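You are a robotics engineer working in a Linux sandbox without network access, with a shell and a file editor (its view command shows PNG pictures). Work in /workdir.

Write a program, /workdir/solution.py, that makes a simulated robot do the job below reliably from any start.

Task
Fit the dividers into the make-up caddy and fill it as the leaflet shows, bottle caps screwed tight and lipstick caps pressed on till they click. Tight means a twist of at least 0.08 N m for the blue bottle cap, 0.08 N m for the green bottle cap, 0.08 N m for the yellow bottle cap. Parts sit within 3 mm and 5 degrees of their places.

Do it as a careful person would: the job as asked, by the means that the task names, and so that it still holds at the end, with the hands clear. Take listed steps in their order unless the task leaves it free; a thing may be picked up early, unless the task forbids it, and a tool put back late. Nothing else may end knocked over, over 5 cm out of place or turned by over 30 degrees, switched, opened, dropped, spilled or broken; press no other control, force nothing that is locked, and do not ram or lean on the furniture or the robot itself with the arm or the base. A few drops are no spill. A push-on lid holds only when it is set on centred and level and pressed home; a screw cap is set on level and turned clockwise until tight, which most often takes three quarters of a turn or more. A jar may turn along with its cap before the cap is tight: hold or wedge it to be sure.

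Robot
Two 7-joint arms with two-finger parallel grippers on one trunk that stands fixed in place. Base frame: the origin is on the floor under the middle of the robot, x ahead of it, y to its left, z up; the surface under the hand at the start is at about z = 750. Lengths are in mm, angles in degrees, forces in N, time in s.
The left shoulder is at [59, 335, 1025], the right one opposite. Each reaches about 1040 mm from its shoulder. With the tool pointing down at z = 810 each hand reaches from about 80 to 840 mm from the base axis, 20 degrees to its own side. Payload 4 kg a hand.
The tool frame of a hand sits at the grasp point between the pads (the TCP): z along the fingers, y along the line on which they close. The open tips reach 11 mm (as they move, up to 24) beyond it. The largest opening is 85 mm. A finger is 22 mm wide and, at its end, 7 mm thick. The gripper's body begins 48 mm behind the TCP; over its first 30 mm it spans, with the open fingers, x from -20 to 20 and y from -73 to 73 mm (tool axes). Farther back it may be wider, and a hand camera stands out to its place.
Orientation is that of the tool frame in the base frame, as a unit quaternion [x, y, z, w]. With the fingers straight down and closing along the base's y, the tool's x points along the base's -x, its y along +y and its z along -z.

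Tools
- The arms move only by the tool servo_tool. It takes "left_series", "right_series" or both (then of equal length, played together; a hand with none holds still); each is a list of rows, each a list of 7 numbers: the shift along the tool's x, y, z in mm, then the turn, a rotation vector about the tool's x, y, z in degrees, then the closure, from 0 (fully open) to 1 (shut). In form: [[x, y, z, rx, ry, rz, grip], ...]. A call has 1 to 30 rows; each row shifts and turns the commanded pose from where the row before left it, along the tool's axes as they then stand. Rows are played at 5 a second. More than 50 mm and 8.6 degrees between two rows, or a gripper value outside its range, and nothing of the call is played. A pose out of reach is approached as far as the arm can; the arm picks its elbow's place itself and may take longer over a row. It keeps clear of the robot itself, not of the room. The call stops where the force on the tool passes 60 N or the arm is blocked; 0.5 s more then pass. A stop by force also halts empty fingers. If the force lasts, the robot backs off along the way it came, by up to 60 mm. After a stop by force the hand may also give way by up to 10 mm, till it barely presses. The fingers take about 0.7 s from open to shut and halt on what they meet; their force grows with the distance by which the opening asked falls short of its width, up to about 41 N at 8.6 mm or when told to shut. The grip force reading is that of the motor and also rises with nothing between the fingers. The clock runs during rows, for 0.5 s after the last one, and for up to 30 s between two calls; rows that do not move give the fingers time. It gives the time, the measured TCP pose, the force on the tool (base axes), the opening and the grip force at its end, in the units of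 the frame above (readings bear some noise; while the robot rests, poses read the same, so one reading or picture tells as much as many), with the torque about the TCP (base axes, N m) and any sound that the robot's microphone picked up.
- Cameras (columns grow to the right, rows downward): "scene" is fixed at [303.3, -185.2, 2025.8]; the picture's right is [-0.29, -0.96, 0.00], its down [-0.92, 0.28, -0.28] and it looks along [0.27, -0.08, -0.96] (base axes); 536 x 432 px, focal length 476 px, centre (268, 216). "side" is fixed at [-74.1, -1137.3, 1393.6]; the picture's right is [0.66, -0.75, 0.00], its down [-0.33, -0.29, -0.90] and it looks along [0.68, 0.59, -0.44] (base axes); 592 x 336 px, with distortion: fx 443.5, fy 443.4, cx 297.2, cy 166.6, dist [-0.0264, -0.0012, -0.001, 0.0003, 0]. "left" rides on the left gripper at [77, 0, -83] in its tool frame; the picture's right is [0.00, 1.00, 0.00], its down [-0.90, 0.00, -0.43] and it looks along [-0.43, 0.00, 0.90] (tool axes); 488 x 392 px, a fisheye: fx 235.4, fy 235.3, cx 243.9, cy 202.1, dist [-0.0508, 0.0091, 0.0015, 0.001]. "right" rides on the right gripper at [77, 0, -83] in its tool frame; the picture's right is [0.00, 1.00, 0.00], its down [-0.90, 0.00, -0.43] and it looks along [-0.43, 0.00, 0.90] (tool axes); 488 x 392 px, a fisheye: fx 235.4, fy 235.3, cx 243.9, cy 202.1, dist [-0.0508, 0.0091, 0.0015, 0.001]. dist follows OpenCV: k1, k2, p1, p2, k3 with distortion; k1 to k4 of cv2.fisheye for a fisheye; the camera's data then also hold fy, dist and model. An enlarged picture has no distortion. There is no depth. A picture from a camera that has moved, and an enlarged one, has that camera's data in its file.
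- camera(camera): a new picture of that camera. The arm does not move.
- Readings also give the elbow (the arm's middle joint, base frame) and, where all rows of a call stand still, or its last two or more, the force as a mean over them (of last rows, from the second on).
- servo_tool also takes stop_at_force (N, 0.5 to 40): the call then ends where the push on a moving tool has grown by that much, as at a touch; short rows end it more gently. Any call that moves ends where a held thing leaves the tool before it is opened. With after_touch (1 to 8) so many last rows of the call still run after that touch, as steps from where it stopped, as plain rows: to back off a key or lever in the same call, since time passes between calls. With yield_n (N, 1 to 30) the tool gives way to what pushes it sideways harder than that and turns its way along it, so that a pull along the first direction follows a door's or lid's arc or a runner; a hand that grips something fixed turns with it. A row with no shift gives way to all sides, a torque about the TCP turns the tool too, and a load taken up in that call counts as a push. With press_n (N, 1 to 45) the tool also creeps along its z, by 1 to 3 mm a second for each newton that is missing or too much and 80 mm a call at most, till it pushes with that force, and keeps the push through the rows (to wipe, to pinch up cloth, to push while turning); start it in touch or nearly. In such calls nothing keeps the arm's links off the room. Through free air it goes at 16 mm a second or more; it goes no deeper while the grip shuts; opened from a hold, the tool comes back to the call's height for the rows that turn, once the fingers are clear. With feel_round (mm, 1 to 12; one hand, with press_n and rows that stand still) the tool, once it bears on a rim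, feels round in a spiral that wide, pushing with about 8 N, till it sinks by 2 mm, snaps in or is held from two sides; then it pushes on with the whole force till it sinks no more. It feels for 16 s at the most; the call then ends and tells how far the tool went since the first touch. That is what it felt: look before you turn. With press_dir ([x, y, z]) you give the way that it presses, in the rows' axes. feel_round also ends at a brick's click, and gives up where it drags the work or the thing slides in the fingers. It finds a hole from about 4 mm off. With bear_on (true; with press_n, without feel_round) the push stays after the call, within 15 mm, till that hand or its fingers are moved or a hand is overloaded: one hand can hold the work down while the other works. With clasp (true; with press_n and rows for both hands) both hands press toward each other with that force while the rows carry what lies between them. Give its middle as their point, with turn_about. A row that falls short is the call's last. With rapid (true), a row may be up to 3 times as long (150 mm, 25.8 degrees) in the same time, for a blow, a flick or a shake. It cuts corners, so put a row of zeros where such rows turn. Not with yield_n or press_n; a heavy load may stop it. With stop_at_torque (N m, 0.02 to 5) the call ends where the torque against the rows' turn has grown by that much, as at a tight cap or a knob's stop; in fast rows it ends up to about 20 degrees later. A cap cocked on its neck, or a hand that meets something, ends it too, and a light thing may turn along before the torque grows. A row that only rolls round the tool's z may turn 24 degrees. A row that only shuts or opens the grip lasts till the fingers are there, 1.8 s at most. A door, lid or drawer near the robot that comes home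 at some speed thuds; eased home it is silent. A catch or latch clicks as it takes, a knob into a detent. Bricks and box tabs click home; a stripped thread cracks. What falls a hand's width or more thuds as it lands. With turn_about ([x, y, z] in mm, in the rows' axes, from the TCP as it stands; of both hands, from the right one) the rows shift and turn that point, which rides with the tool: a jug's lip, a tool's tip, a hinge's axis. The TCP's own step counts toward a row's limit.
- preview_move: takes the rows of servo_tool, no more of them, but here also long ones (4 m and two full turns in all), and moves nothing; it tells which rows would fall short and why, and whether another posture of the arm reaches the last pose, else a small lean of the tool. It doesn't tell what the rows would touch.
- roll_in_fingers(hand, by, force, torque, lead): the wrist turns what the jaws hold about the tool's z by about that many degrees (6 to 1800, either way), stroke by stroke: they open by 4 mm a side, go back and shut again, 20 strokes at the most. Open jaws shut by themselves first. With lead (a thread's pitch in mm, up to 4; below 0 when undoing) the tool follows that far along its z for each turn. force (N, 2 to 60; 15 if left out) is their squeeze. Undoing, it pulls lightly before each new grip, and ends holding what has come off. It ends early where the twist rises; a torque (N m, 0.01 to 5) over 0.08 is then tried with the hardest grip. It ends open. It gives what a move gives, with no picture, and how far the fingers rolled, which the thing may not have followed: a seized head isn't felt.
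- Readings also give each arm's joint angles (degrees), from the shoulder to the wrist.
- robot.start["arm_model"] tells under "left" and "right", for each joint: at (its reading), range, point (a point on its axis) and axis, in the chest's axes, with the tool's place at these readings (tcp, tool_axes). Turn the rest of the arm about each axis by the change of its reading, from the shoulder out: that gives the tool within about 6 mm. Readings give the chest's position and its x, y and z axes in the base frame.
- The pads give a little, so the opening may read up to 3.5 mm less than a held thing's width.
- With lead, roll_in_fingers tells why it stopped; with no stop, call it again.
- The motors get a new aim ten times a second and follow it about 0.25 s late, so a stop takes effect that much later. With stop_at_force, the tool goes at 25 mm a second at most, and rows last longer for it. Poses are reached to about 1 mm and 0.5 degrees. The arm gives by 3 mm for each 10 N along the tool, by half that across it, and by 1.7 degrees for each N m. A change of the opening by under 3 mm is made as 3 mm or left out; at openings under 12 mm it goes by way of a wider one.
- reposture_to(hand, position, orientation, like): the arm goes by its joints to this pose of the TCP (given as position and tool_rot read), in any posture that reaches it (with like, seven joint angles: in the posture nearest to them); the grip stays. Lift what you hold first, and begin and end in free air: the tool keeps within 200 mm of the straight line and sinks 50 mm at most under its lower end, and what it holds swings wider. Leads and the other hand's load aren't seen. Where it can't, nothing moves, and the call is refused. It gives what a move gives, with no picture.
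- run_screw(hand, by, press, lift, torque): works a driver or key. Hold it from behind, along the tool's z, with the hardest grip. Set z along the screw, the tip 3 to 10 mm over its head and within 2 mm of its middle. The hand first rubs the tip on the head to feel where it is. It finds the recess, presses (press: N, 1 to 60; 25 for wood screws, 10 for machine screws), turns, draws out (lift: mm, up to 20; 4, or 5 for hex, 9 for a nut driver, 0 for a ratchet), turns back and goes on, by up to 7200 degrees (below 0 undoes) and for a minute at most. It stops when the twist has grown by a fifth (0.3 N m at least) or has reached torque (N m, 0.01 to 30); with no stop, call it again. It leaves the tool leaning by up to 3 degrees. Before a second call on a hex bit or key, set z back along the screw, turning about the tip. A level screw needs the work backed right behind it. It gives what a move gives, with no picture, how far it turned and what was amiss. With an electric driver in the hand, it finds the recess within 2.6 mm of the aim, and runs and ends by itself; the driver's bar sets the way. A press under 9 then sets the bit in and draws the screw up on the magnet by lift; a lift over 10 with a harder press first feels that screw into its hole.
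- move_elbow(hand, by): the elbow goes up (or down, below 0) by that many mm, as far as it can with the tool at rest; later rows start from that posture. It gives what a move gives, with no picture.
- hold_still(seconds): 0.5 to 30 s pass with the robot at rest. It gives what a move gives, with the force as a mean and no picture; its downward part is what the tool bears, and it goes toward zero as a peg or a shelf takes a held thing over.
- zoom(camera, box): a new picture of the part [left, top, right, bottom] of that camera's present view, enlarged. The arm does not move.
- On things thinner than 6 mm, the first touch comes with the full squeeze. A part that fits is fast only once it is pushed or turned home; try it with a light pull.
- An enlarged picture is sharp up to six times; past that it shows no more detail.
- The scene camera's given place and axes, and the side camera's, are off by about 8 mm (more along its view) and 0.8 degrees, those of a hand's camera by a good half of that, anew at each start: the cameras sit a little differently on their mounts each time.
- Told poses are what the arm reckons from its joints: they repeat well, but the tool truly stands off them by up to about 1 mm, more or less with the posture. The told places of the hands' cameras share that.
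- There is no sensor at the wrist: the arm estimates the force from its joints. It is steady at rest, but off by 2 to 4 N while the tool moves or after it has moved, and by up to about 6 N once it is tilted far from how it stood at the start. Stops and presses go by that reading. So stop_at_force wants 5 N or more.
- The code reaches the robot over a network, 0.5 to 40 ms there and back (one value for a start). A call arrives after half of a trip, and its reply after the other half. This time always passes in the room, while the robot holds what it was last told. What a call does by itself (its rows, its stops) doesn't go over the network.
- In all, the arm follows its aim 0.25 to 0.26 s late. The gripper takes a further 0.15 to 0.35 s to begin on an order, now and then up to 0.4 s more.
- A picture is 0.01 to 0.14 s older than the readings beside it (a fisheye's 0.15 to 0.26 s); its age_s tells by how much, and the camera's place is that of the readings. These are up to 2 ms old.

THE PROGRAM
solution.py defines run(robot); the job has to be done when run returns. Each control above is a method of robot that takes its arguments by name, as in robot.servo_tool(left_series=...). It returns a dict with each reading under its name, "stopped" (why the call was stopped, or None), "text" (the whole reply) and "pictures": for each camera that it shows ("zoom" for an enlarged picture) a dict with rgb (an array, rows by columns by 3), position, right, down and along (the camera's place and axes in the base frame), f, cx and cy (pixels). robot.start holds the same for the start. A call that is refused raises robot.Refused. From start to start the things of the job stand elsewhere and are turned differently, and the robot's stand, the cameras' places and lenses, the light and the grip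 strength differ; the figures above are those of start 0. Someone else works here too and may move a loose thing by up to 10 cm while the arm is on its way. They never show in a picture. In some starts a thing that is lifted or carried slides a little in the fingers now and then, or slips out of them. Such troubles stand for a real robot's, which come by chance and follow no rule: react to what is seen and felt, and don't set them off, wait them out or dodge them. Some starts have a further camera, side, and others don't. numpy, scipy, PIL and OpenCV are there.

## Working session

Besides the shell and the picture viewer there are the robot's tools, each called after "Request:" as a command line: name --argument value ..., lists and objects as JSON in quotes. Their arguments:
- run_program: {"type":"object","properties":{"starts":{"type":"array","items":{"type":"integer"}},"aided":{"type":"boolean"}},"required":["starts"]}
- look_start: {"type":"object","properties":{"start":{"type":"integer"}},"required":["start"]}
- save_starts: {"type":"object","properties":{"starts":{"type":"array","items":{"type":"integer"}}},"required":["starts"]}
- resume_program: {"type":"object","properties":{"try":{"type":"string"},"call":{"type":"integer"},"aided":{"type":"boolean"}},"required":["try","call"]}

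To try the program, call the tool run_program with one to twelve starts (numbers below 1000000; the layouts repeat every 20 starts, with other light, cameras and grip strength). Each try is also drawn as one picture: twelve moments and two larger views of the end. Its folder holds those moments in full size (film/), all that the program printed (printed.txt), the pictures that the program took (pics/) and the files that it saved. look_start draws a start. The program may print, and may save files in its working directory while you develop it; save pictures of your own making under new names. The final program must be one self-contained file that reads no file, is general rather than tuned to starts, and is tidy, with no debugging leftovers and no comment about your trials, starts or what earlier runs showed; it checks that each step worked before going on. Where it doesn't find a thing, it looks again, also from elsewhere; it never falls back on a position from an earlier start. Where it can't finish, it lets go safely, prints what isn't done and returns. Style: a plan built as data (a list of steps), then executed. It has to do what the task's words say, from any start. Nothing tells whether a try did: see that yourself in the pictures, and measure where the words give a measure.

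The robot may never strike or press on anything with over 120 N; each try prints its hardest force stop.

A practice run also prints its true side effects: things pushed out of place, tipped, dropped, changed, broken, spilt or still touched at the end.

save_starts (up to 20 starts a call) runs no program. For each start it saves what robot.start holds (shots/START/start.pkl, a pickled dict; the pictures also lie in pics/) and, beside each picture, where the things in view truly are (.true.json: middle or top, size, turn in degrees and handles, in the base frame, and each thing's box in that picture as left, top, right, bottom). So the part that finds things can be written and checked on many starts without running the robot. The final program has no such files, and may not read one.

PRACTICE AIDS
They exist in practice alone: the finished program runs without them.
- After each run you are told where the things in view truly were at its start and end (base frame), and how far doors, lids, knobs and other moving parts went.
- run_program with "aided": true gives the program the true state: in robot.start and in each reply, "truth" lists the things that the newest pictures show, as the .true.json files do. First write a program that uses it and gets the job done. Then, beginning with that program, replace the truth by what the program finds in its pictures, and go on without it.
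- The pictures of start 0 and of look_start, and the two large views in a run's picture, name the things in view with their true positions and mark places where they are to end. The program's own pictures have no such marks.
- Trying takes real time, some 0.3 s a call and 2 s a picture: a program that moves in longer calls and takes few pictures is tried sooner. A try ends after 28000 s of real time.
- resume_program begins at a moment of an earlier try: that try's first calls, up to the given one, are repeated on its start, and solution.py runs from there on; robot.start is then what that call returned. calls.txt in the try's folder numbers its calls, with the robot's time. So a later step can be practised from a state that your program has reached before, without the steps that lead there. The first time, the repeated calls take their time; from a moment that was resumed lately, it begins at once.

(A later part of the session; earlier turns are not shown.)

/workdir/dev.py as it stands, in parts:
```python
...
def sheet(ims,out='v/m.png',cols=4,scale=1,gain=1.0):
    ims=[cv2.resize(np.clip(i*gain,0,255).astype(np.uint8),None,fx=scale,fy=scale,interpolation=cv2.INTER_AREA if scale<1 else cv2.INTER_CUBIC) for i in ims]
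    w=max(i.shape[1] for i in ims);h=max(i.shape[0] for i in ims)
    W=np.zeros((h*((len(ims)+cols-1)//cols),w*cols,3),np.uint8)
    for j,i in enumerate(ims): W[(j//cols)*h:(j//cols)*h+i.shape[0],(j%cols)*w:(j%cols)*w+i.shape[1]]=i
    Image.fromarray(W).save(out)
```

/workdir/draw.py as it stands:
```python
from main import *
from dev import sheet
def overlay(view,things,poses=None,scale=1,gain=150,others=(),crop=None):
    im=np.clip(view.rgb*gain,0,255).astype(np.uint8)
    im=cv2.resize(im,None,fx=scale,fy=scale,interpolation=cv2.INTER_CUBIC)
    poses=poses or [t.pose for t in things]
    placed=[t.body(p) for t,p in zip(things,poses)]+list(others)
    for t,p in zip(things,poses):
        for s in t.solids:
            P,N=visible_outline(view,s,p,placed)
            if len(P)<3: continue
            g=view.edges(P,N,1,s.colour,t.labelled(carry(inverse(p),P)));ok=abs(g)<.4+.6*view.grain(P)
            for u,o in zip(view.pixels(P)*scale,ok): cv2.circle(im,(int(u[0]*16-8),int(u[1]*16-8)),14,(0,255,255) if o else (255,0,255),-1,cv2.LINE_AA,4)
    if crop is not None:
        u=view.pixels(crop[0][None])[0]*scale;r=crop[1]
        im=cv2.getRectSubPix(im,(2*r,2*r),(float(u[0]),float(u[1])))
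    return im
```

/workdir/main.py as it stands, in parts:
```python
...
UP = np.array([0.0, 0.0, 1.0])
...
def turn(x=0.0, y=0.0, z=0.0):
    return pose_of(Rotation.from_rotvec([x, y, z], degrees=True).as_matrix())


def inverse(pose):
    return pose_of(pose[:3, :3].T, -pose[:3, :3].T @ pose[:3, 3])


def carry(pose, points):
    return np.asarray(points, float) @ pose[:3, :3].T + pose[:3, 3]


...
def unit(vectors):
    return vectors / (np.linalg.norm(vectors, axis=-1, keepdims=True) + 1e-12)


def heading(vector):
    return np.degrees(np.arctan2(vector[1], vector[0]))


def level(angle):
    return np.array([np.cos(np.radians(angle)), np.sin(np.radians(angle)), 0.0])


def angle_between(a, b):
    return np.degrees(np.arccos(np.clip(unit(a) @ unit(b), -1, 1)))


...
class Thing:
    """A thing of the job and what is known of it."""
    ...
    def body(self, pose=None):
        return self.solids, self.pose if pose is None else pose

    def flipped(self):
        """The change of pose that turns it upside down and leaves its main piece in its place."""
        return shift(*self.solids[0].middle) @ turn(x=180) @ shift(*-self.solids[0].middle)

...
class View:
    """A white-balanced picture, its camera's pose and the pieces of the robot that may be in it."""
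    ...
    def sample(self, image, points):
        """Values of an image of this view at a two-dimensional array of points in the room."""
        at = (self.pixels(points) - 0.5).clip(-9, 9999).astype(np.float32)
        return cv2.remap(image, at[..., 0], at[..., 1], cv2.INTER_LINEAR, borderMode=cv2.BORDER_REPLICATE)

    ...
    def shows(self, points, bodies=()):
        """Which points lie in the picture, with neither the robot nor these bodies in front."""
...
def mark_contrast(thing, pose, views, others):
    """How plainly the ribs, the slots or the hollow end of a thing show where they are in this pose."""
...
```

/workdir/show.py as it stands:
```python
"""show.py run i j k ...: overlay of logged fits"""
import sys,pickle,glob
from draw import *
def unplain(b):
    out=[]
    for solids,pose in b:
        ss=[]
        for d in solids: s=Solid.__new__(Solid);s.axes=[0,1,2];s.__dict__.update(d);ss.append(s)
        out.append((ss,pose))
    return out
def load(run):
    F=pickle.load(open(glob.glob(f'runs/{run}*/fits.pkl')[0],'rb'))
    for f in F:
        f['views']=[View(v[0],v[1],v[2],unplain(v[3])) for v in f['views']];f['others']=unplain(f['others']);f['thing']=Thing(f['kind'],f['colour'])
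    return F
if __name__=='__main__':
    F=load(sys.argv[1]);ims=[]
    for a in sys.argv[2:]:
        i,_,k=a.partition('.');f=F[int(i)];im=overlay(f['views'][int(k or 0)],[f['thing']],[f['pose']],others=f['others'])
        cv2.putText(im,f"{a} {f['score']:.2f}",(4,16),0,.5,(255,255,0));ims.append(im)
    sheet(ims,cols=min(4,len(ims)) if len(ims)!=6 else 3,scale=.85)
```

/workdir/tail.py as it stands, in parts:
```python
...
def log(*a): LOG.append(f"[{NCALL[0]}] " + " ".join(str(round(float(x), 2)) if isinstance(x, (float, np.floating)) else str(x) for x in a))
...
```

```bash
cd /workdir; sed -n 330,670p src/f_job.py
```

```text
            arm.grip(transfer.width - 9)
        if abs(arm.opening - transfer.width) > 3:
            arm.grip(transfer.opening)
            arm.move(start, 10)
            raise Fault(f"the {thing} is not between the fingers", thing)
        hold, planned = inverse(arm.pose) @ thing.pose, inverse(transfer.grasp)
        arm.hold = shift(hold[0, 3] - planned[0, 3], 0, hold[2, 3] - planned[2, 3]) @ planned
        arm.held, arm.width = thing, transfer.width
        thing.base, thing.refuted, thing.steady, thing.checked = None, [], False, False

    def check_load(self, arm, limit=np.inf):
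        """Measure how the load lies in the fingers: it may have slid down, and swung if it is held off its middle.
        Returns the score; or None, and nothing is noted, if it seems to have shifted by more than the limit."""
        thing, matches = arm.held, []
        view = arm.look(carry(thing.pose, np.vstack([thing.corners, thing.corners - 12 * UP])), at_load=True)
        arm.keep_hold()
        pads, expected = arm.pose @ shift(z=fingertip(arm.opening) - PAD_INSET), arm.pose @ arm.hold
        lever = abs(np.cross(thing.centre - pads[:3, 3], UP) @ pads[:3, 1])
        spread = (0.7, 0.3, 1, 0.4, min(0.5 + lever / 6, 3), 0.4)
        for drops in ((0, 3.5, 7), (10.5, 14, 17.5, 21)):
            matches += [fit(Guess(thing, shift(z=-drop) @ expected, pads, spread), [view], self.bodies_near(thing),
                            (3, 1.5, 1, 0.7)) for drop in drops]
            match = max(matches, key=lambda match: match.score + 0.1 * (match is matches[0]))
            if match.score > 0.8:
                break
        if np.linalg.norm(carry(match.pose - expected, thing.corners), axis=1).max() > limit:
            return None
        arm.hold, thing.pose = inverse(arm.pose) @ match.pose, match.pose
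        return match.score

    def make_sure_of_load(self, arm):
        """The same over the bare desk, where the load has to show plainly."""
        if self.check_load(arm) < 0.4:
            raise Fault(f"the {arm.held} has shifted in the fingers", arm.held)

    def release(self, arm, base=None):
        thing = arm.held
        arm.let_go(arm.opening + 2 * FINGER_GAP)
        thing.base, thing.checked = base, base is not None
        self.set_pose(thing, thing.pose)
        arm.rise()

    def put_down(self, arm, goal):
        thing = arm.held
        arm.travel(shift(z=28) @ goal @ inverse(arm.hold))
        self.make_sure_of_load(arm)
        arm.move(shift(z=20) @ goal @ inverse(arm.hold))
        self.lower(arm, goal @ inverse(arm.hold))
        self.release(arm)
        thing.pose = goal
        self.settle(thing)
        thing.checked = thing.steady

    def lay_aside(self):
        """Let go of whatever is held on the free desk, however it may lie in the fingers."""
        for arm in self.arms:
            if thing := arm.held:
                spot = min(self.free_spots(thing), key=lambda spot: np.linalg.norm(spot[:3, 3] - arm.shoulder))
                tool = tool_pose(spot[:3, 3] + 20 * UP, 130 * arm.side)
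                self.use(arm).travel(arm.raised(tool, arm.opening, (thing, arm.hold)))
                arm.feel(tool, 3, 7)
                self.release(arm)
                thing.pose = shift(z=DESK_Z - thing.lowest(thing.pose)) @ thing.pose
                self.settle(thing)

    def free_spots(self, thing):
        spots = [np.array([WORK_X, y, DESK_Z]) for y in (170, -170, 230, -230)]
        return [shift(*spot) for spot in spots if all(t.gap(spot + 10 * UP) > 50 for t in self.others(thing))][:2]

    def bring_near(self, thing):
        """Put a thing on the free desk: standing if that can be done in one go, or else lying, or else as it is."""
        if "divider" in thing.kind:
            choices = [[turn(x=angle) for angle in angles] for angles in ((-90, 90), (-135, -45, 45, 135))]
        else:
            choices = [[np.eye(4)], [turn(y=90) @ turn(z=yaw) for yaw in MOVING_GRIPS[thing.kind][0].yaws]]
        tries = [(MOVING_GRIPS, limit, attitudes) for limit in (45, 100) for attitudes in choices]
        for grips, limit, attitudes in tries + [(CRAMPED_GRIPS, 400, [np.eye(4), thing.levelled()])]:
            goals = [spot @ turn(z=yaw) @ thing.rested(attitude, 0)
                     for spot in self.free_spots(thing) for attitude in attitudes for yaw in range(0, 360, 30)]
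            transfer = self.plan(thing, grips, range(-180, 180, 10), goals, limit=limit,
                                 liking=lambda arm, tool: 3 * (tool[1, 3] * arm.side < 0))
            if transfer:
                break
        self.put_down(self.take(thing, transfer), transfer.goal)

    def hand_over(self, divider, first, goals):
        """Pick a flat divider up by its edges and pass it to the other hand, which takes it by its faces."""
        giver = self.take(divider, first)
        giver.travel(first.goal @ inverse(giver.hold))
        self.make_sure_of_load(giver)
        second = self.plan(divider, WORKING_GRIPS, [0], goals, arms=[arm for arm in self.arms if arm is not giver])
        if second is None:
            raise Fault(f"the {divider} cannot be passed on", divider)
        self.out.add(second.arm)
        second.arm.grip(second.opening)
        second.arm.travel(divider.pose @ second.grasp @ shift(z=-60))
        self.pinch(divider, second)
        giver.let_go(first.opening)
        giver.move(giver.pose @ shift(z=-60), 15)
        return second

    def fetch(self, part, goals, leans, **options):
        """Have a part in a hand, held so that it can be put at one of the goals. Returns that transfer."""
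        meetings = [shift(430, y, 890) @ turn(x=lean) @ turn(z=yaw) @ shift(*-part.middle)
                    for y in (-140, 140) for lean in (-45, 45) for yaw in (0, 180)]
        for _ in range(4):
            if not part.checked:
                self.examine(part)
            if part.checked:
                if transfer := self.plan(part, WORKING_GRIPS, leans, goals, **options):
                    self.take(part, transfer)
                    return transfer
                if transfer := self.plan(part, PASSING_GRIPS, range(-30, 31, 10), meetings,
                                         liking=lambda arm, tool: 0 if tool[1, 2] * arm.side < 0 else np.inf):
                    return self.hand_over(part, transfer, goals)
            self.bring_near(part)
        raise Fault(f"there is no good grip on the {part}", part)

    def line_up(self, part, base, place, leans, rise, **options):
        """Hold a part straight above its place. Returns the arm and the tool's pose at that place."""
        if part.pose is None:
            raise Fault(f"the {part} is not to be seen", part)
        if not self.holder(part):
            transfer = self.fetch(part, alike(part, base.pose @ place), leans, **options)
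            transfer.arm.aim = inverse(base.pose) @ transfer.goal
        arm = self.holder(part)

        def tool():
            return base.pose @ arm.aim @ inverse(arm.hold)

        for last in (False, False, True):
            self.use(arm).travel(arm.raised(shift(*tool()[:2, 0] * -55) @ tool(), arm.opening, (part, arm.hold)))
            self.make_sure_of_load(arm)
            first = arm.look(carry(base.pose, base.corners))
            self.measure(base, [first])
            arm.travel(shift(z=rise) @ tool())
            if last or self.check_load(arm, limit=2) is not None:
                break
        self.measure(base, [arm.look(carry(base.pose, base.corners)), first], reaches=(3, 1.5, 1))
        arm.move(shift(z=rise - 4) @ tool(), within=0.8)
        return arm, tool()

    def lower(self, arm, goal):
        """Lower the load till it touches. Returns how far above the goal it has stopped."""
        if not arm.feel(shift(z=6) @ goal, 3, 10):
            arm.feel(shift(z=-4) @ goal, 1.5, 7)
        return arm.pose[2, 3] - goal[2, 3]


# ------------------------------------------------------------------ the steps

class Job(Handler):
    """The steps of the plan, each of which raises a Fault unless it has worked."""

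    def __init__(self, robot):
        super().__init__(robot)
        self.done = set()  # the parts whose steps are done

    def name(self, thing):
        return next(name for name, other in self.things.items() if other is thing)

    def take_stock(self, *_):
        """Find all things; one that is not seen now is looked for again when its turn comes."""
        self.find_all()

    def set_out(self, caddy, *_):
        """Bring the caddy to where both hands can work in it, and see which way round it is."""
        if caddy.pose is None:
            raise Fault("the caddy is not to be seen", caddy)
        goals = alike(caddy, shift(WORK_X, 0, DESK_Z) @ turn(z=90))
        if self.holder(caddy):
            self.put_down(self.holder(caddy), nearest_alike(caddy, goals[0]))
        elif not caddy.steady or misfit(caddy, goals[0]) > 5:
            transfer = self.plan(caddy, WORKING_GRIPS, LEANS + (24, -24), goals, limit=400)
            self.put_down(self.take(caddy, transfer), transfer.goal)
        if not self.orient(caddy):
            raise Fault("cannot tell which way round the caddy is", caddy)

    def slot_in(self, divider, caddy, place):
        if divider.pose is None:
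            divider.pose = caddy.pose @ place  # unseen elsewhere, it can only be there
        if self.holder(divider) or misfit(divider, caddy.pose @ place) > 1:
            arm, goal = self.line_up(divider, caddy, place, LEANS, 44)
            if self.lower(arm, goal) > 2:
                arm.press(14, feel_round=3)
                if self.lower(arm, goal) > 10:
                    raise Fault(f"the {divider} does not go in")
            self.release(arm, caddy)
        divider.base, divider.place = caddy, inverse(caddy.pose) @ divider.pose
        self.inspect(divider)
        if misfit(divider, caddy.pose @ place) > 0.8:
            raise Fault(f"the {divider} is not home")

    def stand_in(self, part, caddy, place):
        if part.pose is None:
            part.pose = caddy.pose @ place  # unseen elsewhere, it can only be there
        if self.holder(part) or part.tilt > 6 or misfit(part, caddy.pose @ place) > 6:
            arm, goal = self.line_up(part, caddy, place, LEANS[:3], 46)
            if self.lower(arm, goal) > 10:
                raise Fault(f"the {part} does not go in")
            self.release(arm, caddy)
        part.base, part.place = caddy, inverse(caddy.pose) @ part.pose
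        for allowed in (0.55, 0.6, 0.7, 0.8):
            self.inspect(part)
            if misfit(part, caddy.pose @ place) < allowed:
                return
            if part.tilt > 6:
                raise Fault(f"the {part} leans in its cell")
            self.nudge(part, nearest_alike(part, caddy.pose @ place))
        raise Fault(f"the {part} does not stay in its place")

    def nudge(self, part, goal):
        arm = self.take(part, self.plan(part, WORKING_GRIPS, LEANS[:3], [goal]), 2)
        arm.move(shift(z=4) @ goal @ inverse(arm.hold), within=0.8)
        arm.feel(shift(z=-3) @ goal @ inverse(arm.hold), 1.5, 6)
        self.release(arm, self.caddy)

    def close(self, base, cap):
        """From now on the two are one thing, which has to be set right in its cell again."""
        self.done = (self.done | {self.name(cap)}) - {self.name(base)}
        del self.things[self.name(cap)]
        base.become("closed " + base.kind)

    def set_on(self, cap, base, place, rise, **options):
        """Have a cap in the hand and resting on its base. Returns the arm and the tool's pose at the place."""
        if cap.base:
            arm = self.take(cap, self.plan(cap, WORKING_GRIPS, [0], [cap.pose], **options), 0)
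            return arm, shift(z=(base.pose @ place)[2, 3] - cap.pose[2, 3]) @ arm.pose
        arm, goal = self.line_up(cap, base, place, [0], rise, **options)
        arm.clicked = False
        if self.lower(arm, goal) > 5:
            arm.press(10, feel_round=3)
        if arm.pose[2, 3] - goal[2, 3] > 5:
            raise Fault(f"the {cap} does not go on")
        return arm, goal

    def screw_on(self, cap, bottle, place):
        arm, _ = self.set_on(cap, bottle, place, 20, liking=lambda arm, tool: (150 - arm.twist(tool)) / 60)
        arm.let_go(arm.opening + 8)
        cap.base = bottle
        self.set_pose(cap, cap.pose)
        spot = carry(cap.pose, WORKING_GRIPS[cap.kind][0].spot) + UP * (fingertip(26) - PAD_INSET - 2)
        surplus = 0
        for _ in range(20):
            tool = tool_pose(spot, yaw_and_lean(arm.pose)[0])
            if arm.twist(tool) < (-115 if surplus > 0.1 else -55):
                arm.travel(tool_pose(spot, heading(spot - arm.shoulder) + 180 + 150))
            else:
                arm.move(tool)
            surplus = max(surplus + self.tighten(arm, min(100, 160 + arm.twist(arm.pose))) - TIGHT, 0)
            if surplus > SURPLUS:
                self.close(bottle, cap)
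                return arm.rise()
        raise Fault(f"the {cap} does not get tight")

    @staticmethod
    def tighten(arm, angle):
        """Turn a cap by one stroke, pressing the caddy down. Returns the twist that it bears at the end,
        which is what the reading drops by as the fingers open."""
        arm.grip(0)
        if arm.roll(angle, 8, press_n=12, stop_at_torque=0.25):
            arm.press(12)
            arm.roll(10, 5, press_n=12)
        loaded = arm.torque
        arm.grip(arm.opening + 8)
        free = arm.torque
        arm.steps([shift(z=-6)])
        return loaded - (free + arm.torque) / 2

    def press_on(self, cap, lipstick, place):
        arm, _ = self.set_on(cap, lipstick, place, 40)
        for force in (12, 20, 28):
            if not arm.clicked:
                arm.press(force)
        if not arm.clicked:
            raise Fault(f"the {cap} does not click")
        arm.let_go(arm.opening + 2 * FINGER_GAP)
        self.close(lipstick, cap)
        arm.rise()

    def look_over(self, _, caddy, *__):
        """Make sure that the later work has left all bottles and lipsticks in their places."""
        steps = [step for step in PLAN if step.action == "stand_in"]
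        for row in (steps[:3], steps[3:]):
            self.inspect(*(self.things[step.part] for step in row))
        astray = {step.part for step in steps if misfit(self.things[step.part], caddy.pose @ step.place) > 0.8}
        if astray:
            self.done -= astray
            raise Fault("out of place: " + ", ".join(astray))

    def perform(self, step):
        getattr(self, step.action)(self.things.get(step.part), self.things.get(step.base), step.place)
        self.done.add(step.part)

    def recover(self, step, faults):
        """Get the hands clear after the last of a step's faults, and find what has gone missing."""
        for arm in self.out:
            arm.wait()
            arm.keep_hold()
            arm.rise()
        thing, repeats = getattr(faults[-1], "missing", None), sum(str(f) == str(faults[-1]) for f in faults[:-1])
        if (thing and self.holder(thing)) or (thing is None and repeats):
            self.lay_aside()
        if thing is None:
            return
        if thing is not self.caddy:
            self.done.discard(self.name(thing))
        if thing.base and self.name(thing) != step.part:
            thing = self.caddy
        thing.base = None
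        self.find_again(thing, everywhere=repeats > 1)


def run(robot):
    job, faults, stuck = Job(robot), {step.part: [] for step in PLAN}, False
    step = PLAN[0]
    while (left := [other for other in PLAN if other.part not in job.done]) and len(faults[step.part]) < TRIES:
        step = step if stuck else left[0]
        try:
            if stuck:
                job.recover(step, faults[step.part])
            else:
                job.perform(step)
            stuck = False
        except (Fault, robot.Refused) as fault:
            print(f"{step.part}: {fault}")
            faults[step.part].append(fault)
            stuck = True
    for ending in (job.lay_aside, job.park):
        try:
            ending()
        except (Fault, robot.Refused) as fault:
            print(fault)
    print("Not done: " + ", ".join(step.part for step in left) if left else "The caddy is filled.")
```

```bash
cd /workdir; cat shm.py; cat dev.py | head -150; ls runs | tail -20; ls runs/033*/ | head -20
```

```text
"""shm.py run i...: marks pictures"""
from show import *
M=pickle.load(open(glob.glob(f'runs/{sys.argv[1]}*/marks.pkl')[0],'rb'));ims=[]
for a in sys.argv[2:]:
    f=M[int(a)];v=f['views'][-1];v=View(v[0],v[1],v[2],unplain(v[3]));t=Thing(f['kind'],f['colour'])
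    im=overlay(v,[t],[f['pose']],gain=190,others=unplain(f['others']));cv2.putText(im,a,(4,16),0,.5,(255,255,0));ims.append(im)
sheet(ims,cols=min(4,len(ims)),scale=.8)
import json,cv2,numpy as np
from PIL import Image
def load(f):
    d=json.load(open(f[:-4]+'.json'))
    for k in ('position','right','down','along','dist'):
        if k in d: d[k]=np.array(d[k],float)
    d['rgb']=np.array(Image.open(f).convert('RGB'))
    return d
def proj(c,P):
    d=np.asarray(P,float)-c['position']; x,y,z=d@c['right'],d@c['down'],d@c['along']
    if c.get('model')=='fisheye':
        r=np.hypot(x,y)+1e-9;th=np.arctan2(r,z);k=c['dist'];td=th*(1+k[0]*th**2+k[1]*th**4+k[2]*th**6+k[3]*th**8)
        return np.stack([c['cx']+c['f']*td*x/r,c['cy']+c['fy']*td*y/r],-1)
    return np.stack([c['cx']+c['f']*x/z,c['cy']+c['f']*y/z],-1)
def rect(c,o,ex,ey,w,h,s):
    u,v=np.meshgrid((np.arange(int(w*s))+.5)/s-w/2,(np.arange(int(h*s))+.5)/s-h/2)
    P=np.array(o)+u[...,None]*np.array(ex)+v[...,None]*np.array(ey)
    m=proj(c,P).astype(np.float32)
    return cv2.remap(c['rgb'],m[...,0]-.5,m[...,1]-.5,cv2.INTER_CUBIC)
def grid(im,s,step=10,gain=1.6):
    im=np.clip(im*gain,0,255).astype(np.uint8).copy();h,w=im.shape[:2]
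    for k in range(-30,31):
        x=int(w/2+k*step*s);y=int(h/2+k*step*s)
        for yy in range(0,h,6): 
            if 0<=x<w: im[yy,x]=(0,255,255) if k else (255,0,0)
        for xx in range(0,w,6): 
            if 0<=y<h: im[y,xx]=(0,255,255) if k else (255,0,0)
    return im
import pickle,glob
def logs(pat): return {f.split('/')[1]:pickle.load(open(f,'rb')) for f in sorted(glob.glob(f'runs/{pat}/log.pkl'))}
def sheet(ims,out='v/m.png',cols=4,scale=1,gain=1.0):
    ims=[cv2.resize(np.clip(i*gain,0,255).astype(np.uint8),None,fx=scale,fy=scale,interpolation=cv2.INTER_AREA if scale<1 else cv2.INTER_CUBIC) for i in ims]
    w=max(i.shape[1] for i in ims);h=max(i.shape[0] for i in ims)
    W=np.zeros((h*((len(ims)+cols-1)//cols),w*cols,3),np.uint8)
    for j,i in enumerate(ims): W[(j//cols)*h:(j//cols)*h+i.shape[0],(j%cols)*w:(j%cols)*w+i.shape[1]]=i
    Image.fromarray(W).save(out)
028_start3
028_start4
029_start10
029_start11
029_start15
029_start7
030_start12
030_start13
030_start19
030_start31
030_start35
031_start14
031_start16
031_start18
031_start31
031_start9
032_start20
032_start23
032_start26
033_start20
calls.txt
ckpt.pkl
film
film.png
finds.pkl
fits.pkl
log.txt
marks.pkl
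pics
printed.txt
solution.py
```

```bash
cd /workdir; cat mkr.py; cat t9.py; cat drop.py; cat sm.sh lx.sh
```

```text
"""mkr.py [RUN 'part'] [-u 'until part'] [-x extra.py]: dev build, resuming at a step"""
import sys,pickle,glob,base64,zlib,subprocess
a=sys.argv[1:];extra=''
def opt(k):
    if k in a:
        i=a.index(k);v=a[i+1];del a[i:i+2];return v
u,x,o,at=opt('-u'),opt('-x'),opt('-o'),opt('-at')
if u: extra+=f'\nUNTIL = {u!r}\n'
if o: extra+=f'\nONLY = {o.split(",")!r}\n'
if a:
    d=glob.glob(f'runs/{a[0]}*/ckpt.pkl')[0];b=pickle.load(open(d,'rb'))[at or a[1]]
    extra+=f'\nRESUME = ({a[1]!r}, {base64.b64encode(zlib.compress(b)).decode()!r})\n'
    print(d.split('/')[1],'call',pickle.loads(b)['call'])
if x: extra+=open(x).read()
subprocess.run(['./mk.sh','tail.py']);open('solution.py','a').write(extra)
"""offline: plan for a thing from a checkpoint"""
import sys,pickle,glob,time
src=open('main.py').read()+open('tail.py').read();exec(src)
def job_at(run,key):
    d=pickle.loads(pickle.load(open(glob.glob(f'runs/{run}*/ckpt.pkl')[0],'rb'))[key])
    class R: start={**pickle.load(open('shots/0/start.pkl','rb')),**d['start']}
    RESTORE[:]=[d];return Job(R())
class Stop(Exception): pass
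def show(job,t,tr):
    if not tr: return print(t,'none')
    a=tr.arm;take=t.pose@tr.grasp;put=tr.goal@tr.grasp
    print(t,carry(inverse(job.mat.pose),t.centre),a.name,'take z',take[:3,2].round(2)*100,'cam',take[:3,0].round(2)*100,'room',round(a.room(take)),'put lean',round(angle_between(put[:3,2],-UP)),'goal tilt',round(angle_between(tr.goal[:3,2],UP)))
    raise Stop
if __name__=='__main__':
  for run,key in [('029_start11','orange lipstick'),('029_start15','purple lipstick'),('029_start15','green bottle+'),('029_start7','blue bottle'),('028_start4','orange lipstick cap'),('029_start11','purple lipstick cap'),('029_start10','yellow bottle cap')]:
    job=job_at(run,key);t=job.things[key.rstrip('+')];t0=time.time()
    job.take=lambda t,tr,*a: show(job,t,tr)
    try: job.bring_near(t)
    except Stop: print('   ',round(time.time()-t0,1),'s')

# ==== practice: let each part go once, shortly after it is lifted
RNG = np.random.default_rng(globals().get('SEED', 0))
DROPPED = set()
_follow = Arm.follow
def follow(s, poses, within=2.5):
    t = s.held
    if t is not None and id(t) not in DROPPED and len(poses) > 9 and any(k in str(t) for k in DROPS):
        DROPPED.add(id(t))
        k = int(RNG.integers(1, min(len(poses) - 3, 11)))
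        poses = poses[:k + 4]
        steps = [inverse(a) @ b for a, b in zip([s.pose] + poses, poses)]
        rows = [[*st[:3, 3].tolist(), *rotation_vector(st).tolist(), s.closure if i < k - 1 else 1 - (s.width + 3) / s.SPAN] for i, st in enumerate(steps)]
        s.note(s.robot.servo_tool(**{s.name + '_series': rows}))
        log('DROP', t, 'row', k)
        s.play([s.pose])
        s.keep_hold()
    return _follow(s, poses, within)
Arm.follow = follow
#!/bin/bash
# summary of runs
for d in /workdir/runs/$1*; do echo "== $(basename $d)"; grep 'STEP\|FAULT\|twist\|Error\|nudge\|heard\|bring_near\|find_a\|hand_over\|leant\|found' $d/log.txt | grep -v 'plan ->' | sed 's/.*heard: \([a-z]*\).*/<\1>/; s/.*\(the [a-z]* [a-z]* leant\).*up to \([0-9]*\).*/!!!\1 \2/; s/\[[0-9]*\] twist /~/; s/ cpu [0-9]*//; s/\[[0-9]*\] nudge.*/nudge/; s/STEP //; s/ bottle/B/g; s/ lipstick/L/g; s/ divider/D/g; s/\[[0-9]*\] \(find_a[a-z]*\|bring_near\|hand_over\).*/\1/; s/\[[0-9]*\] found \([0-9]*\) .* score \([0-9.]*\) at \(.*\) true (\(.*\))/{\1 \2 \3 | \4}/; s/\.0\b//g; s/FAULT the/FAULT/' | cut -c1-150 | tr '\n' ' ' | sed 's/\(~-\?0\(\.0[0-9]\)\? \)\{2,\}/~.. /g'; echo; done
#!/bin/bash
# lx.sh RUN FROM TO [width]: log lines of calls FROM..TO
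awk -v a=$2 -v b=$3 '{n=substr($1,2)+0} n>=a&&n<=b' /workdir/runs/$1*/log.txt | sed "s/ t [0-9.]* / /; s/j7.*E \[[^]]*\]//; s/'stop_at_force'/saf/; s/  */ /g; s/ cpu [0-9]*//" | awk '/ fit /{k=$1; if(k==last && ++c>2){held=$0; next} if(k!=last)c=0; last=k} {if(held){print "   ..."; held=""} print}' | cut -c1-${4:-190} | head -${5:-80}
```

```bash
cd /workdir; cat tail.py; cat show.py
```

```text
# ==== development logging
import pickle, time, traceback
np.set_printoptions(precision=1, suppress=True, linewidth=200)
LOG, FITS, JOBS, TRUTH, NCALL = [], [], [], {}, [0]
def log(*a): LOG.append(f"[{NCALL[0]}] " + " ".join(str(round(float(x), 2)) if isinstance(x, (float, np.floating)) else str(x) for x in a))
def tname(t): return {'caddy':'cream make-up caddy','bottle':t.colour+' lotion bottle','closed bottle':t.colour+' lotion bottle','closed lipstick':t.colour+' lipstick','long divider':'long pink divider','short divider':'short pink divider'}.get(t.kind,str(t))
def trolley(o, h):
    if not JOBS or not JOBS[0].mat: return ''
    p = pose_of(Rotation.from_quat(o[h + '_tool_rot']).as_matrix(), o[h + '_position'])
    pts = np.vstack([np.linspace(carry(p, (0, 0, -309)), o[h + '_elbow'], 12), carry(p, [(0, 0, -80)])])
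    d = lambda q: np.hypot((420 - (l := carry(inverse(JOBS[0].mat.pose), q))[:, 1]).clip(0), (-45 - l[:, 0]).clip(0)).min()
    g = min(d(pts) - 46, d(carry(p, Arm.EXTREMES)))
    return f'TROLLEY {g:.0f}' if g < 25 else ''
class Spy:
    def __init__(s, r): s.r, s.start, s.Refused = r, r.start, r.Refused
    def __getattr__(s, name):
        def call(**kw):
            o = getattr(s.r, name)(**kw); NCALL[0] += 1
            if 'truth' in o: TRUTH['now'] = o['truth'] + [x for x in TRUTH.get('now', []) if x['name'] not in {y['name'] for y in o['truth']}]
            if name in ('servo_tool', 'roll_in_fingers', 'reposture_to'):
                h = kw.get('hand') or [k for k in kw if k.endswith('series')][0][:-7]
                opt = {k: v for k, v in kw.items() if not k.endswith('series')}
                extra = [l for l in o['text'].split('\n') if not l.startswith(('left_', 'right_', 'time', 'chest')) and 'joints allow' not in l]
                extra = [l.replace('; the commanded pose now lies on the row\'s line, as far along as the tool got', '').replace('the force on the tool changed by as much as was asked', 'touch') for l in extra]
                log('  ', h[0], len(kw.get(h + '_series', [])), opt or '', 't', o['time'], np.array(o[h + '_position']), 'F', np.array(o[h + '_ft_force']), 'Mz', o[h + '_moment'][2], 'w', o[h + '_grip_width'], o[h + '_grasp_force'], 'j7', o[h + '_joint angles'][6], 'E', np.round(o[h + '_elbow']), trolley(o, h), ' | '.join(extra)[:260])
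            return o
        return call
_fit = fit
def fit(g, views, others=(), reaches=(6, 3, 1.5, 1), **kw):
    out = m = _fit(g, views, others, reaches, **kw)
    if not views[0].wide and g.thing.kind != 'fingers':
        t = g.thing; c = carry(m.pose, {'closed bottle': (0, 0, 36.5), 'closed lipstick': (0, 0, 35.5)}.get(t.kind, t.middle)); d = inverse(g.frame) @ m.pose @ inverse(g.pose) @ g.frame
        tt = [x for x in TRUTH.get('now', []) if x['name'] == tname(t)]
        x = min(tt, key=lambda x: np.linalg.norm(c - x['centre'])) if tt else None
        log('fit', len(FITS), t, 'views', len(views), 'score', m.score, 'moved', d[:3, 3], rotation_vector(d), 'at', c, *(('err', c - x['centre'], 'yaw', wrap(heading(m.pose[:, 0]) - x['yaw'], 90) if 'cap' not in t.kind and 'lip' not in t.kind else '', 'tilt', angle_between(m.pose[:3, 2], UP), x['tilt']) if x else ()))
        FITS.append(dict(kind=t.kind, colour=t.colour, guess=g[1:], pose=m.pose, score=m.score, views=[keepv(v) for v in views], others=list(others), reaches=reaches, truth=x))
    return out
VIEWS, FINDS, MARKS = {}, [], []
keepv = lambda v: VIEWS.setdefault(id(v), (v, (dict(v.lens), v.pose, v.white, v.hands)))[1]
def truth_of(t, c):
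    tt = [x for x in TRUTH.get('now', []) if x['name'] == tname(t)]
    return min(tt, key=lambda x: np.linalg.norm(c - x['centre'])) if tt else None
_find = Survey.find
def sfind(s, thing, known, likely=(), thorough=False):
    m = _find(s, thing, known, likely, thorough)
    if thorough or m.score < 0.5:
        c = carry(m.pose, thing.middle) if m.pose is not None else np.zeros(3); x = truth_of(thing, c)
        log('found', len(FINDS), thing, 'score', m.score, 'at', c, 'tilt', m.pose is not None and angle_between(m.pose[:3, 2], UP), 'true', x and (x['centre'], x['tilt']))
        FINDS.append(dict(views=[keepv(v) for v in s.views], mat=s.mat.__dict__, kind=thing.kind, colour=thing.colour, likely=likely, refuted=list(thing.refuted), pose=m.pose, score=m.score, truth=x,
                          known=[(o.kind, o.colour, o.pose, o.base is thing and o.place) for o in known]))
    return m
Survey.find = sfind
_rwr = right_way_round
def right_way_round(thing, views, others):
    p = _rwr(thing, views, others); x = truth_of(thing, thing.centre)
    poses = [thing.pose] + [thing.pose @ turn(z=180)] * (thing.kind in ("caddy", "short divider"))
    poses += [pose @ thing.flipped() for pose in poses if thing.kind != "caddy"]
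    log('marks', len(MARKS), thing, [round(float(mark_contrast(thing, q, views, others)), 3) for q in poses], 'tilt', p is not None and angle_between(p[:3, 2], UP), 'true', x and x['tilt'])
    MARKS.append(dict(kind=thing.kind, colour=thing.colour, pose=thing.pose, views=[keepv(v) for v in views], others=list(others), truth=x, score=0))
    return p
_vi = View.__init__
def vi(s, picture, pose, white, hands=()): _vi(s, picture, pose, white, hands); s.white = white
View.__init__ = vi
def trace(cls, name):
    f = getattr(cls, name)
    if name == 'tighten':
        def h(*a): o = f(*a); log('twist', o); return o
        return setattr(cls, name, staticmethod(h))
    def g(s, *a, **k):
        log(name, *[x for x in a if isinstance(x, (Thing, str))], 'cpu', round(time.process_time()))
        o = f(s, *a, **k)
        if name == 'plan': log('  plan ->', o and (o.arm.name, 'lean', round(angle_between((a[0].pose @ o.grasp)[:3, 2], -UP)), 'twist', round(o.arm.twist(a[0].pose @ o.grasp)), round(o.arm.twist(o.goal @ o.grasp))))
        return o
    setattr(cls, name, g)
for n in TRACE if 'TRACE' in dir() else 'calibrate_cameras find_all find_again plan take put_down bring_near orient examine nudge inspect tighten hand_over'.split(): trace(Job, n)
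_run = run
_ji = Job.__init__
RESTORE = []
def ji(s, robot):
    _ji(s, robot); JOBS.append(s)
    if RESTORE: restore(s, RESTORE[0]); s.done |= {'the cameras', 'the desk'}
Job.__init__ = ji
def tr(*keys): log('truth', [(t['name'][:4] + t['name'][-4:], t['centre'], t['yaw'], t['tilt']) for t in TRUTH['now'] if any(k in t['name'] for k in keys)])
def plain(o):
    if isinstance(o, Solid): return dict(o.__dict__)
    if isinstance(o, (list, tuple)): return [plain(x) for x in o]
    return o
CKPT = {}
def snapshot(job):
    name = {id(t): n for n, t in job.things.items()}
    return pickle.dumps(dict(call=NCALL[0], start=START[0], done=job.done,
        things={n: {k: (name.get(id(v)) if k == 'base' else v) for k, v in t.__dict__.items() if k not in ('solids', 'skin')} for n, t in job.things.items()},
        arms=[{k: (name.get(id(v)) if k == 'held' else v) for k, v in a.__dict__.items() if k in ('mount', 'white', 'closure', 'held', 'hold', 'width', 'aim')} for a in job.arms],
        out=[a.name for a in job.out], mat=job.mat.__dict__))
def restore(job, d):
    job.things = {n: job.things[n] for n in d['things']}
    for n, t in d['things'].items():
        job.things[n].__dict__.update(t); job.things[n].become(t['kind']); job.things[n].base = job.things.get(t['base'])
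    for a, x in zip(job.arms, d['arms']): a.__dict__.update(x); a.held = job.things.get(x['held'])
    job.out = {a for a in job.arms if a.name in d['out']}
    job.done = d['done'] if 'done' in d else {s.part for s in PLAN[:[s.part for s in PLAN].index(RESUME[0])]}
    job.mat = Mat.__new__(Mat); job.mat.__dict__.update(d['mat'])
    for a in job.arms: a.mat = job.mat
START = []
_perform, _recover = Job.perform, Job.recover
def perform(s, step):
    key = step.part
    while key in CKPT: key += '+'
    if s.mat: CKPT[key] = snapshot(s)
    log('STEP', key)
    if step.part == globals().get('UNTIL'): raise SystemExit
    try: _perform(s, step)
    except Exception as f: log('FAULT', f); raise
Job.perform = perform
def recover(s, *a):
    try: _recover(s, *a)
    except Exception as f: log('FAULT in recover', f); raise
Job.recover = recover
def run(robot):
    global PLAN
    spy = Spy(robot)
    if 'RESUME' in globals():
        import base64, zlib
        d = pickle.loads(zlib.decompress(base64.b64decode(RESUME[1]))); NCALL[0] = d['call']
        spy.start = {**robot.start, **d['start']}
        RESTORE.append(d)
    st = spy.start
    START.append({'chest axes': st['chest axes'], 'chest position': st['chest position'], 'arm_model': st['arm_model'],
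                  'pictures': {h: {**st['pictures'][h], 'rgb': np.zeros(st['pictures'][h]['rgb'].shape[:2] + (0,))} for h in ('left', 'right')}})
    if 'ONLY' in globals(): PLAN = [s for s in PLAN if s.part in ONLY + ['the cameras', 'the desk']]
    try: _run(spy)
    except SystemExit: pass
    except Exception: print(traceback.format_exc()[-700:]); log(traceback.format_exc())
    finally:
        if JOBS and JOBS[0].mat: CKPT['end'] = snapshot(JOBS[0])
        open('log.txt', 'w').write('\n'.join(LOG))
        for f in FITS + MARKS + FINDS: f['others'] = plain(f.get('others', [])); f['views'] = [(v[0], v[1], v[2], plain(v[3])) for v in f['views']]
        pickle.dump(FITS, open('fits.pkl', 'wb'))
        pickle.dump(MARKS, open('marks.pkl', 'wb')); pickle.dump(FINDS, open('finds.pkl', 'wb'))
        pickle.dump(CKPT, open('ckpt.pkl', 'wb'))
"""show.py run i j k ...: overlay of logged fits"""
import sys,pickle,glob
from draw import *
def unplain(b):
    out=[]
    for solids,pose in b:
        ss=[]
        for d in solids: s=Solid.__new__(Solid);s.axes=[0,1,2];s.__dict__.update(d);ss.append(s)
        out.append((ss,pose))
    return out
def load(run):
    F=pickle.load(open(glob.glob(f'runs/{run}*/fits.pkl')[0],'rb'))
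    for f in F:
        f['views']=[View(v[0],v[1],v[2],unplain(v[3])) for v in f['views']];f['others']=unplain(f['others']);f['thing']=Thing(f['kind'],f['colour'])
    return F
if __name__=='__main__':
    F=load(sys.argv[1]);ims=[]
    for a in sys.argv[2:]:
        i,_,k=a.partition('.');f=F[int(i)];im=overlay(f['views'][int(k or 0)],[f['thing']],[f['pose']],others=f['others'])
        cv2.putText(im,f"{a} {f['score']:.2f}",(4,16),0,.5,(255,255,0));ims.append(im)
    sheet(ims,cols=min(4,len(ims)) if len(ims)!=6 else 3,scale=.85)
```

```bash
cd /workdir; cat > mk1.py <<'EOF'
"""gather cap marks"""
from show import *
import os
out=[]
for d in sorted(glob.glob('runs/*/marks.pkl')):
    M=pickle.load(open(d,'rb'))
    for i,f in enumerate(M):
        if 'cap' in f['kind']:
            v=f['views'][-1]
            out.append(dict(run=d.split('/')[1],i=i,kind=f['kind'],colour=f['colour'],pose=f['pose'],view=v,others=f['others'],truth=f['truth']))
pickle.dump(out,open('capmarks.pkl','wb'))
print(len(out))
from collections import Counter
print(Counter((o['kind'],int(round(angle_between(o['pose'][:3,2],UP)/45))) for o in out))
print(out[-1]['truth'])
EOF
python3 mk1.py; head -30 draw.py
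```

```text
153
Counter({('bottle cap', 0): 70, ('lipstick cap', 0): 63, ('lipstick cap', 2): 15, ('bottle cap', 4): 3, ('bottle cap', 2): 2})
{'name': 'purple lipstick cap', 'centre': [366.0, -169.0, 761.0], 'size': [23.0, 23.0, 35.0], 'yaw': 90.0, 'tilt': 90, 'foot_top_z': [748.0, 775.0]}
from main import *
from dev import sheet
def overlay(view,things,poses=None,scale=1,gain=150,others=(),crop=None):
    im=np.clip(view.rgb*gain,0,255).astype(np.uint8)
    im=cv2.resize(im,None,fx=scale,fy=scale,interpolation=cv2.INTER_CUBIC)
    poses=poses or [t.pose for t in things]
    placed=[t.body(p) for t,p in zip(things,poses)]+list(others)
    for t,p in zip(things,poses):
        for s in t.solids:
            P,N=visible_outline(view,s,p,placed)
            if len(P)<3: continue
            g=view.edges(P,N,1,s.colour,t.labelled(carry(inverse(p),P)));ok=abs(g)<.4+.6*view.grain(P)
            for u,o in zip(view.pixels(P)*scale,ok): cv2.circle(im,(int(u[0]*16-8),int(u[1]*16-8)),14,(0,255,255) if o else (255,0,255),-1,cv2.LINE_AA,4)
    if crop is not None:
        u=view.pixels(crop[0][None])[0]*scale;r=crop[1]
        im=cv2.getRectSubPix(im,(2*r,2*r),(float(u[0]),float(u[1])))
    return im
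```

```bash
cd /workdir; cat > mk2.py <<'EOF'
from show import *
O=pickle.load(open('capmarks.pkl','rb'))
ims=[]
def facing(o):
    t=Thing(o['kind'],o['colour']);v=o['view'];v=View(v[0],v[1],v[2],unplain(v[3]))
    ps=[o['pose'],o['pose']@t.flipped()]
    c=[-(p[:3,2]@unit(v.eye-p[:3,3])) for p in ps]
    k=int(np.argmax(c));return t,v,ps[k],c[k]
if __name__=='__main__':
  sel=[o for o in O if abs(o['pose'][2,2])<0.9 or o['pose'][2,2]<0]+[o for o in O if o['pose'][2,2]>0.9][::7]
  for o in sel:
    t,v,p,c=facing(o)
    g=np.linspace(-15,15,120);X,Y=np.meshgrid(g,g)
    e=carry(inverse(p),v.eye);q=p@turn(z=heading(e)-90)
    P=carry(q,np.stack([X,Y,0*X],-1))
    im=np.clip(v.sample(v.rgb,P)*230,0,255).astype(np.uint8)
    im=cv2.resize(im,(150,150))
    m=mark_contrast(t,p,[v],unplain(o['others']))
    cv2.putText(im,f"{o['run'][:3]}.{o['run'][9:]}.{o['i']} {c:.2f}",(2,12),0,.42,(255,255,0));cv2.putText(im,f"{m:.3f} t{o['truth'] and o['truth']['tilt']}",(2,145),0,.42,(255,255,255))
    ims.append(im)
  sheet(ims,cols=8)
EOF
python3 mk2.py
```

```text
(no output)
```

View /workdir/v/m.png

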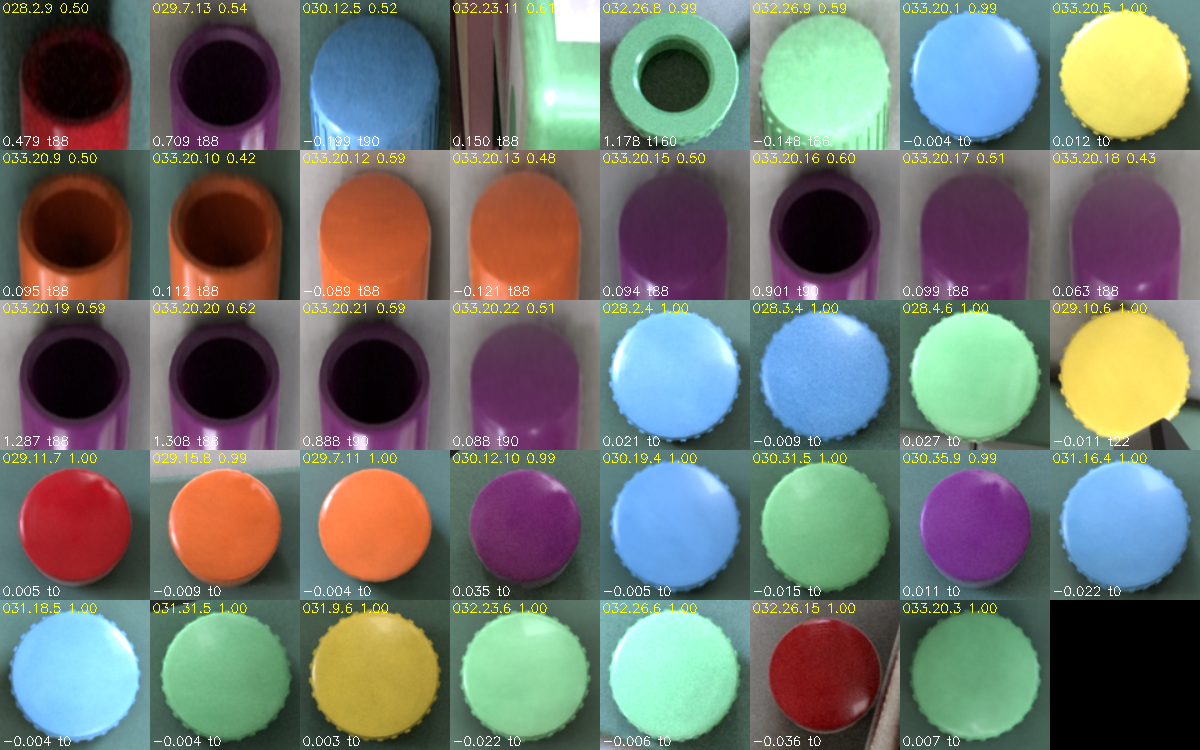

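```bash
cd /workdir; cat > mk3.py <<'EOF'
from mk2 import *
hollow={('028_start2',9),('029_start7',13),('032_start26',8)}|{('033_start20',i) for i in (9,10,16,19,20,21)}
def meas(t,v,p,fn,z,r):
    a=np.array([level(x) for x in range(0,360,10)])
    P=carry(p,np.array([a*k*t.size[0]+z*UP for k in (0.08,0.16,r)]))
    L=np.log(fn(v.sample(v.rgb,P))+0.03)
    return np.median(L[2])-np.median(L[:2])
for name,fn in (('max',lambda c:c.max(2)),('mean',lambda c:c.mean(2)),('min',lambda c:c.min(2)),('g',lambda c:c[...,1])):
  for z,r in ((0,.42),(0,.44),(-.5,.43)):
    H,C=[],[]
    for o in O:
        if (o['run'],o['i'])==('032_start23',11): continue
        t,v,p,c=facing(o)
        (H if (o['run'],o['i']) in hollow else C).append(meas(t,v,p,fn,z,r))
    print(name,z,r,np.sort(H).round(2),np.sort(C)[-5:].round(2),np.sort(C)[:2].round(2))
EOF
python3 mk3.py
```

```text
max 0 0.42 [0.58 0.61 0.89 1.2  1.34 1.35 1.37 1.5  1.53] [0.05 0.06 0.06 1.31 1.55] [-0.07 -0.07]
max 0 0.44 [0.56 0.58 1.02 1.31 1.37 1.59 1.6  1.65 1.66] [0.07 0.08 0.09 1.31 1.63] [-0.08 -0.07]
max -0.5 0.43 [0.37 0.41 0.77 1.14 1.32 1.32 1.36 1.56 1.6 ] [0.06 0.07 0.07 1.31 1.63] [-0.07 -0.06]
mean 0 0.42 [0.75 0.77 0.92 1.23 1.35 1.37 1.38 1.54 1.56] [0.08 0.08 0.11 1.33 1.41] [-0.08 -0.08]
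mean 0 0.44 [0.71 0.76 1.13 1.36 1.38 1.64 1.67 1.69 1.7 ] [0.08 0.12 0.13 1.32 1.5 ] [-0.07 -0.06]
mean -0.5 0.43 [0.57 0.57 0.72 1.21 1.34 1.37 1.38 1.6  1.65] [0.09 0.09 0.1  1.31 1.5 ] [-0.08 -0.07]
min 0 0.42 [0.86 1.   1.16 1.27 1.27 1.31 1.34 1.55 1.55] [0.19 0.21 0.23 1.05 1.23] [-0.18 -0.16]
min 0 0.44 [0.95 1.01 1.25 1.31 1.5  1.63 1.68 1.7  1.7 ] [0.2  0.23 0.23 1.16 1.22] [-0.13 -0.09]
min -0.5 0.43 [0.75 0.96 1.08 1.3  1.35 1.37 1.46 1.6  1.66] [0.19 0.2  0.23 1.18 1.22] [-0.14 -0.12]
g 0 0.42 [0.8  0.99 1.01 1.27 1.27 1.34 1.37 1.55 1.55] [0.19 0.21 0.23 1.31 1.37] [-0.18 -0.16]
g 0 0.44 [0.93 0.96 1.05 1.37 1.5  1.63 1.68 1.7  1.7 ] [0.2  0.23 0.23 1.31 1.48] [-0.13 -0.08]
g -0.5 0.43 [0.76 0.82 0.84 1.35 1.36 1.37 1.46 1.6  1.66] [0.19 0.2  0.23 1.31 1.49] [-0.14 -0.12]
```

```bash
cd /workdir; cat > mk3.py <<'EOF'
from mk2 import *
hollow={('028_start2',9),('029_start7',13),('032_start26',8)}|{('033_start20',i) for i in (9,10,16,19,20,21)}
def meas(t,v,p,fn,z,r,others):
    across=np.linspace(-1,1,25)
    P=carry(p,[np.outer(across*t.size[0]*r,level(a))+z*UP for a in range(0,180,20)])
    clear=v.shows(P.reshape(-1,3),others+[t.body(p)]).reshape(P.shape[:2]).all(1)
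    light=np.log(fn(v.sample(v.rgb,P))+0.05)
    dip=np.linspace(light[:,0],light[:,-1],25).T-light
    return np.mean(np.median(dip,1)[clear]) if clear.any() else np.nan
for name,fn in (('max',lambda c:c.max(2)),('mean',lambda c:c.mean(2))):
  for z,r in ((0,.42),(0,.44)):
    H,C,far=[],[],0
    for o in O:
        if (o['run'],o['i'])==('032_start23',11): continue
        t,v,p,c=facing(o);m=meas(t,v,p,fn,z,r,unplain(o['others']))
        far+=np.isfinite(meas(t,v,p@t.flipped(),fn,z,r,unplain(o['others'])))
        if (o['run'],o['i']) not in hollow and m>.5: print(o['run'],o['i'],o['truth']['tilt']);H.append(m);continue
        (H if (o['run'],o['i']) in hollow else C).append(m)
    print(name,z,r,np.sort(H).round(2),np.sort(C)[-5:].round(2),np.sort(C)[:2].round(2),far)
EOF
python3 mk3.py
```

```text
032_start26 7 160
033_start20 11 180
max 0 0.42 [0.49 0.49 0.67 0.74 0.96 0.99 1.18 1.22 1.23 1.25 1.44] [0.03 0.03 0.03 0.03 0.05] [-0.03 -0.03] 0
032_start26 7 160
033_start20 11 180
max 0 0.44 [0.47 0.47 0.82 0.96 1.16 1.19 1.24 1.26 1.27 1.28 1.5 ] [0.04 0.05 0.05 0.05 0.05] [-0.04 -0.03] 0
032_start26 7 160
033_start20 11 180
mean 0 0.42 [0.6  0.64 0.64 0.66 0.92 0.96 1.16 1.19 1.22 1.27 1.29] [0.06 0.07 0.07 0.08 0.08] [-0.04 -0.04] 0
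032_start26 7 160
033_start20 11 180
mean 0 0.44 [0.59 0.65 0.75 0.96 1.14 1.17 1.25 1.26 1.27 1.29 1.36] [0.08 0.1  0.13 0.13 0.14] [-0.04 -0.03] 0
```

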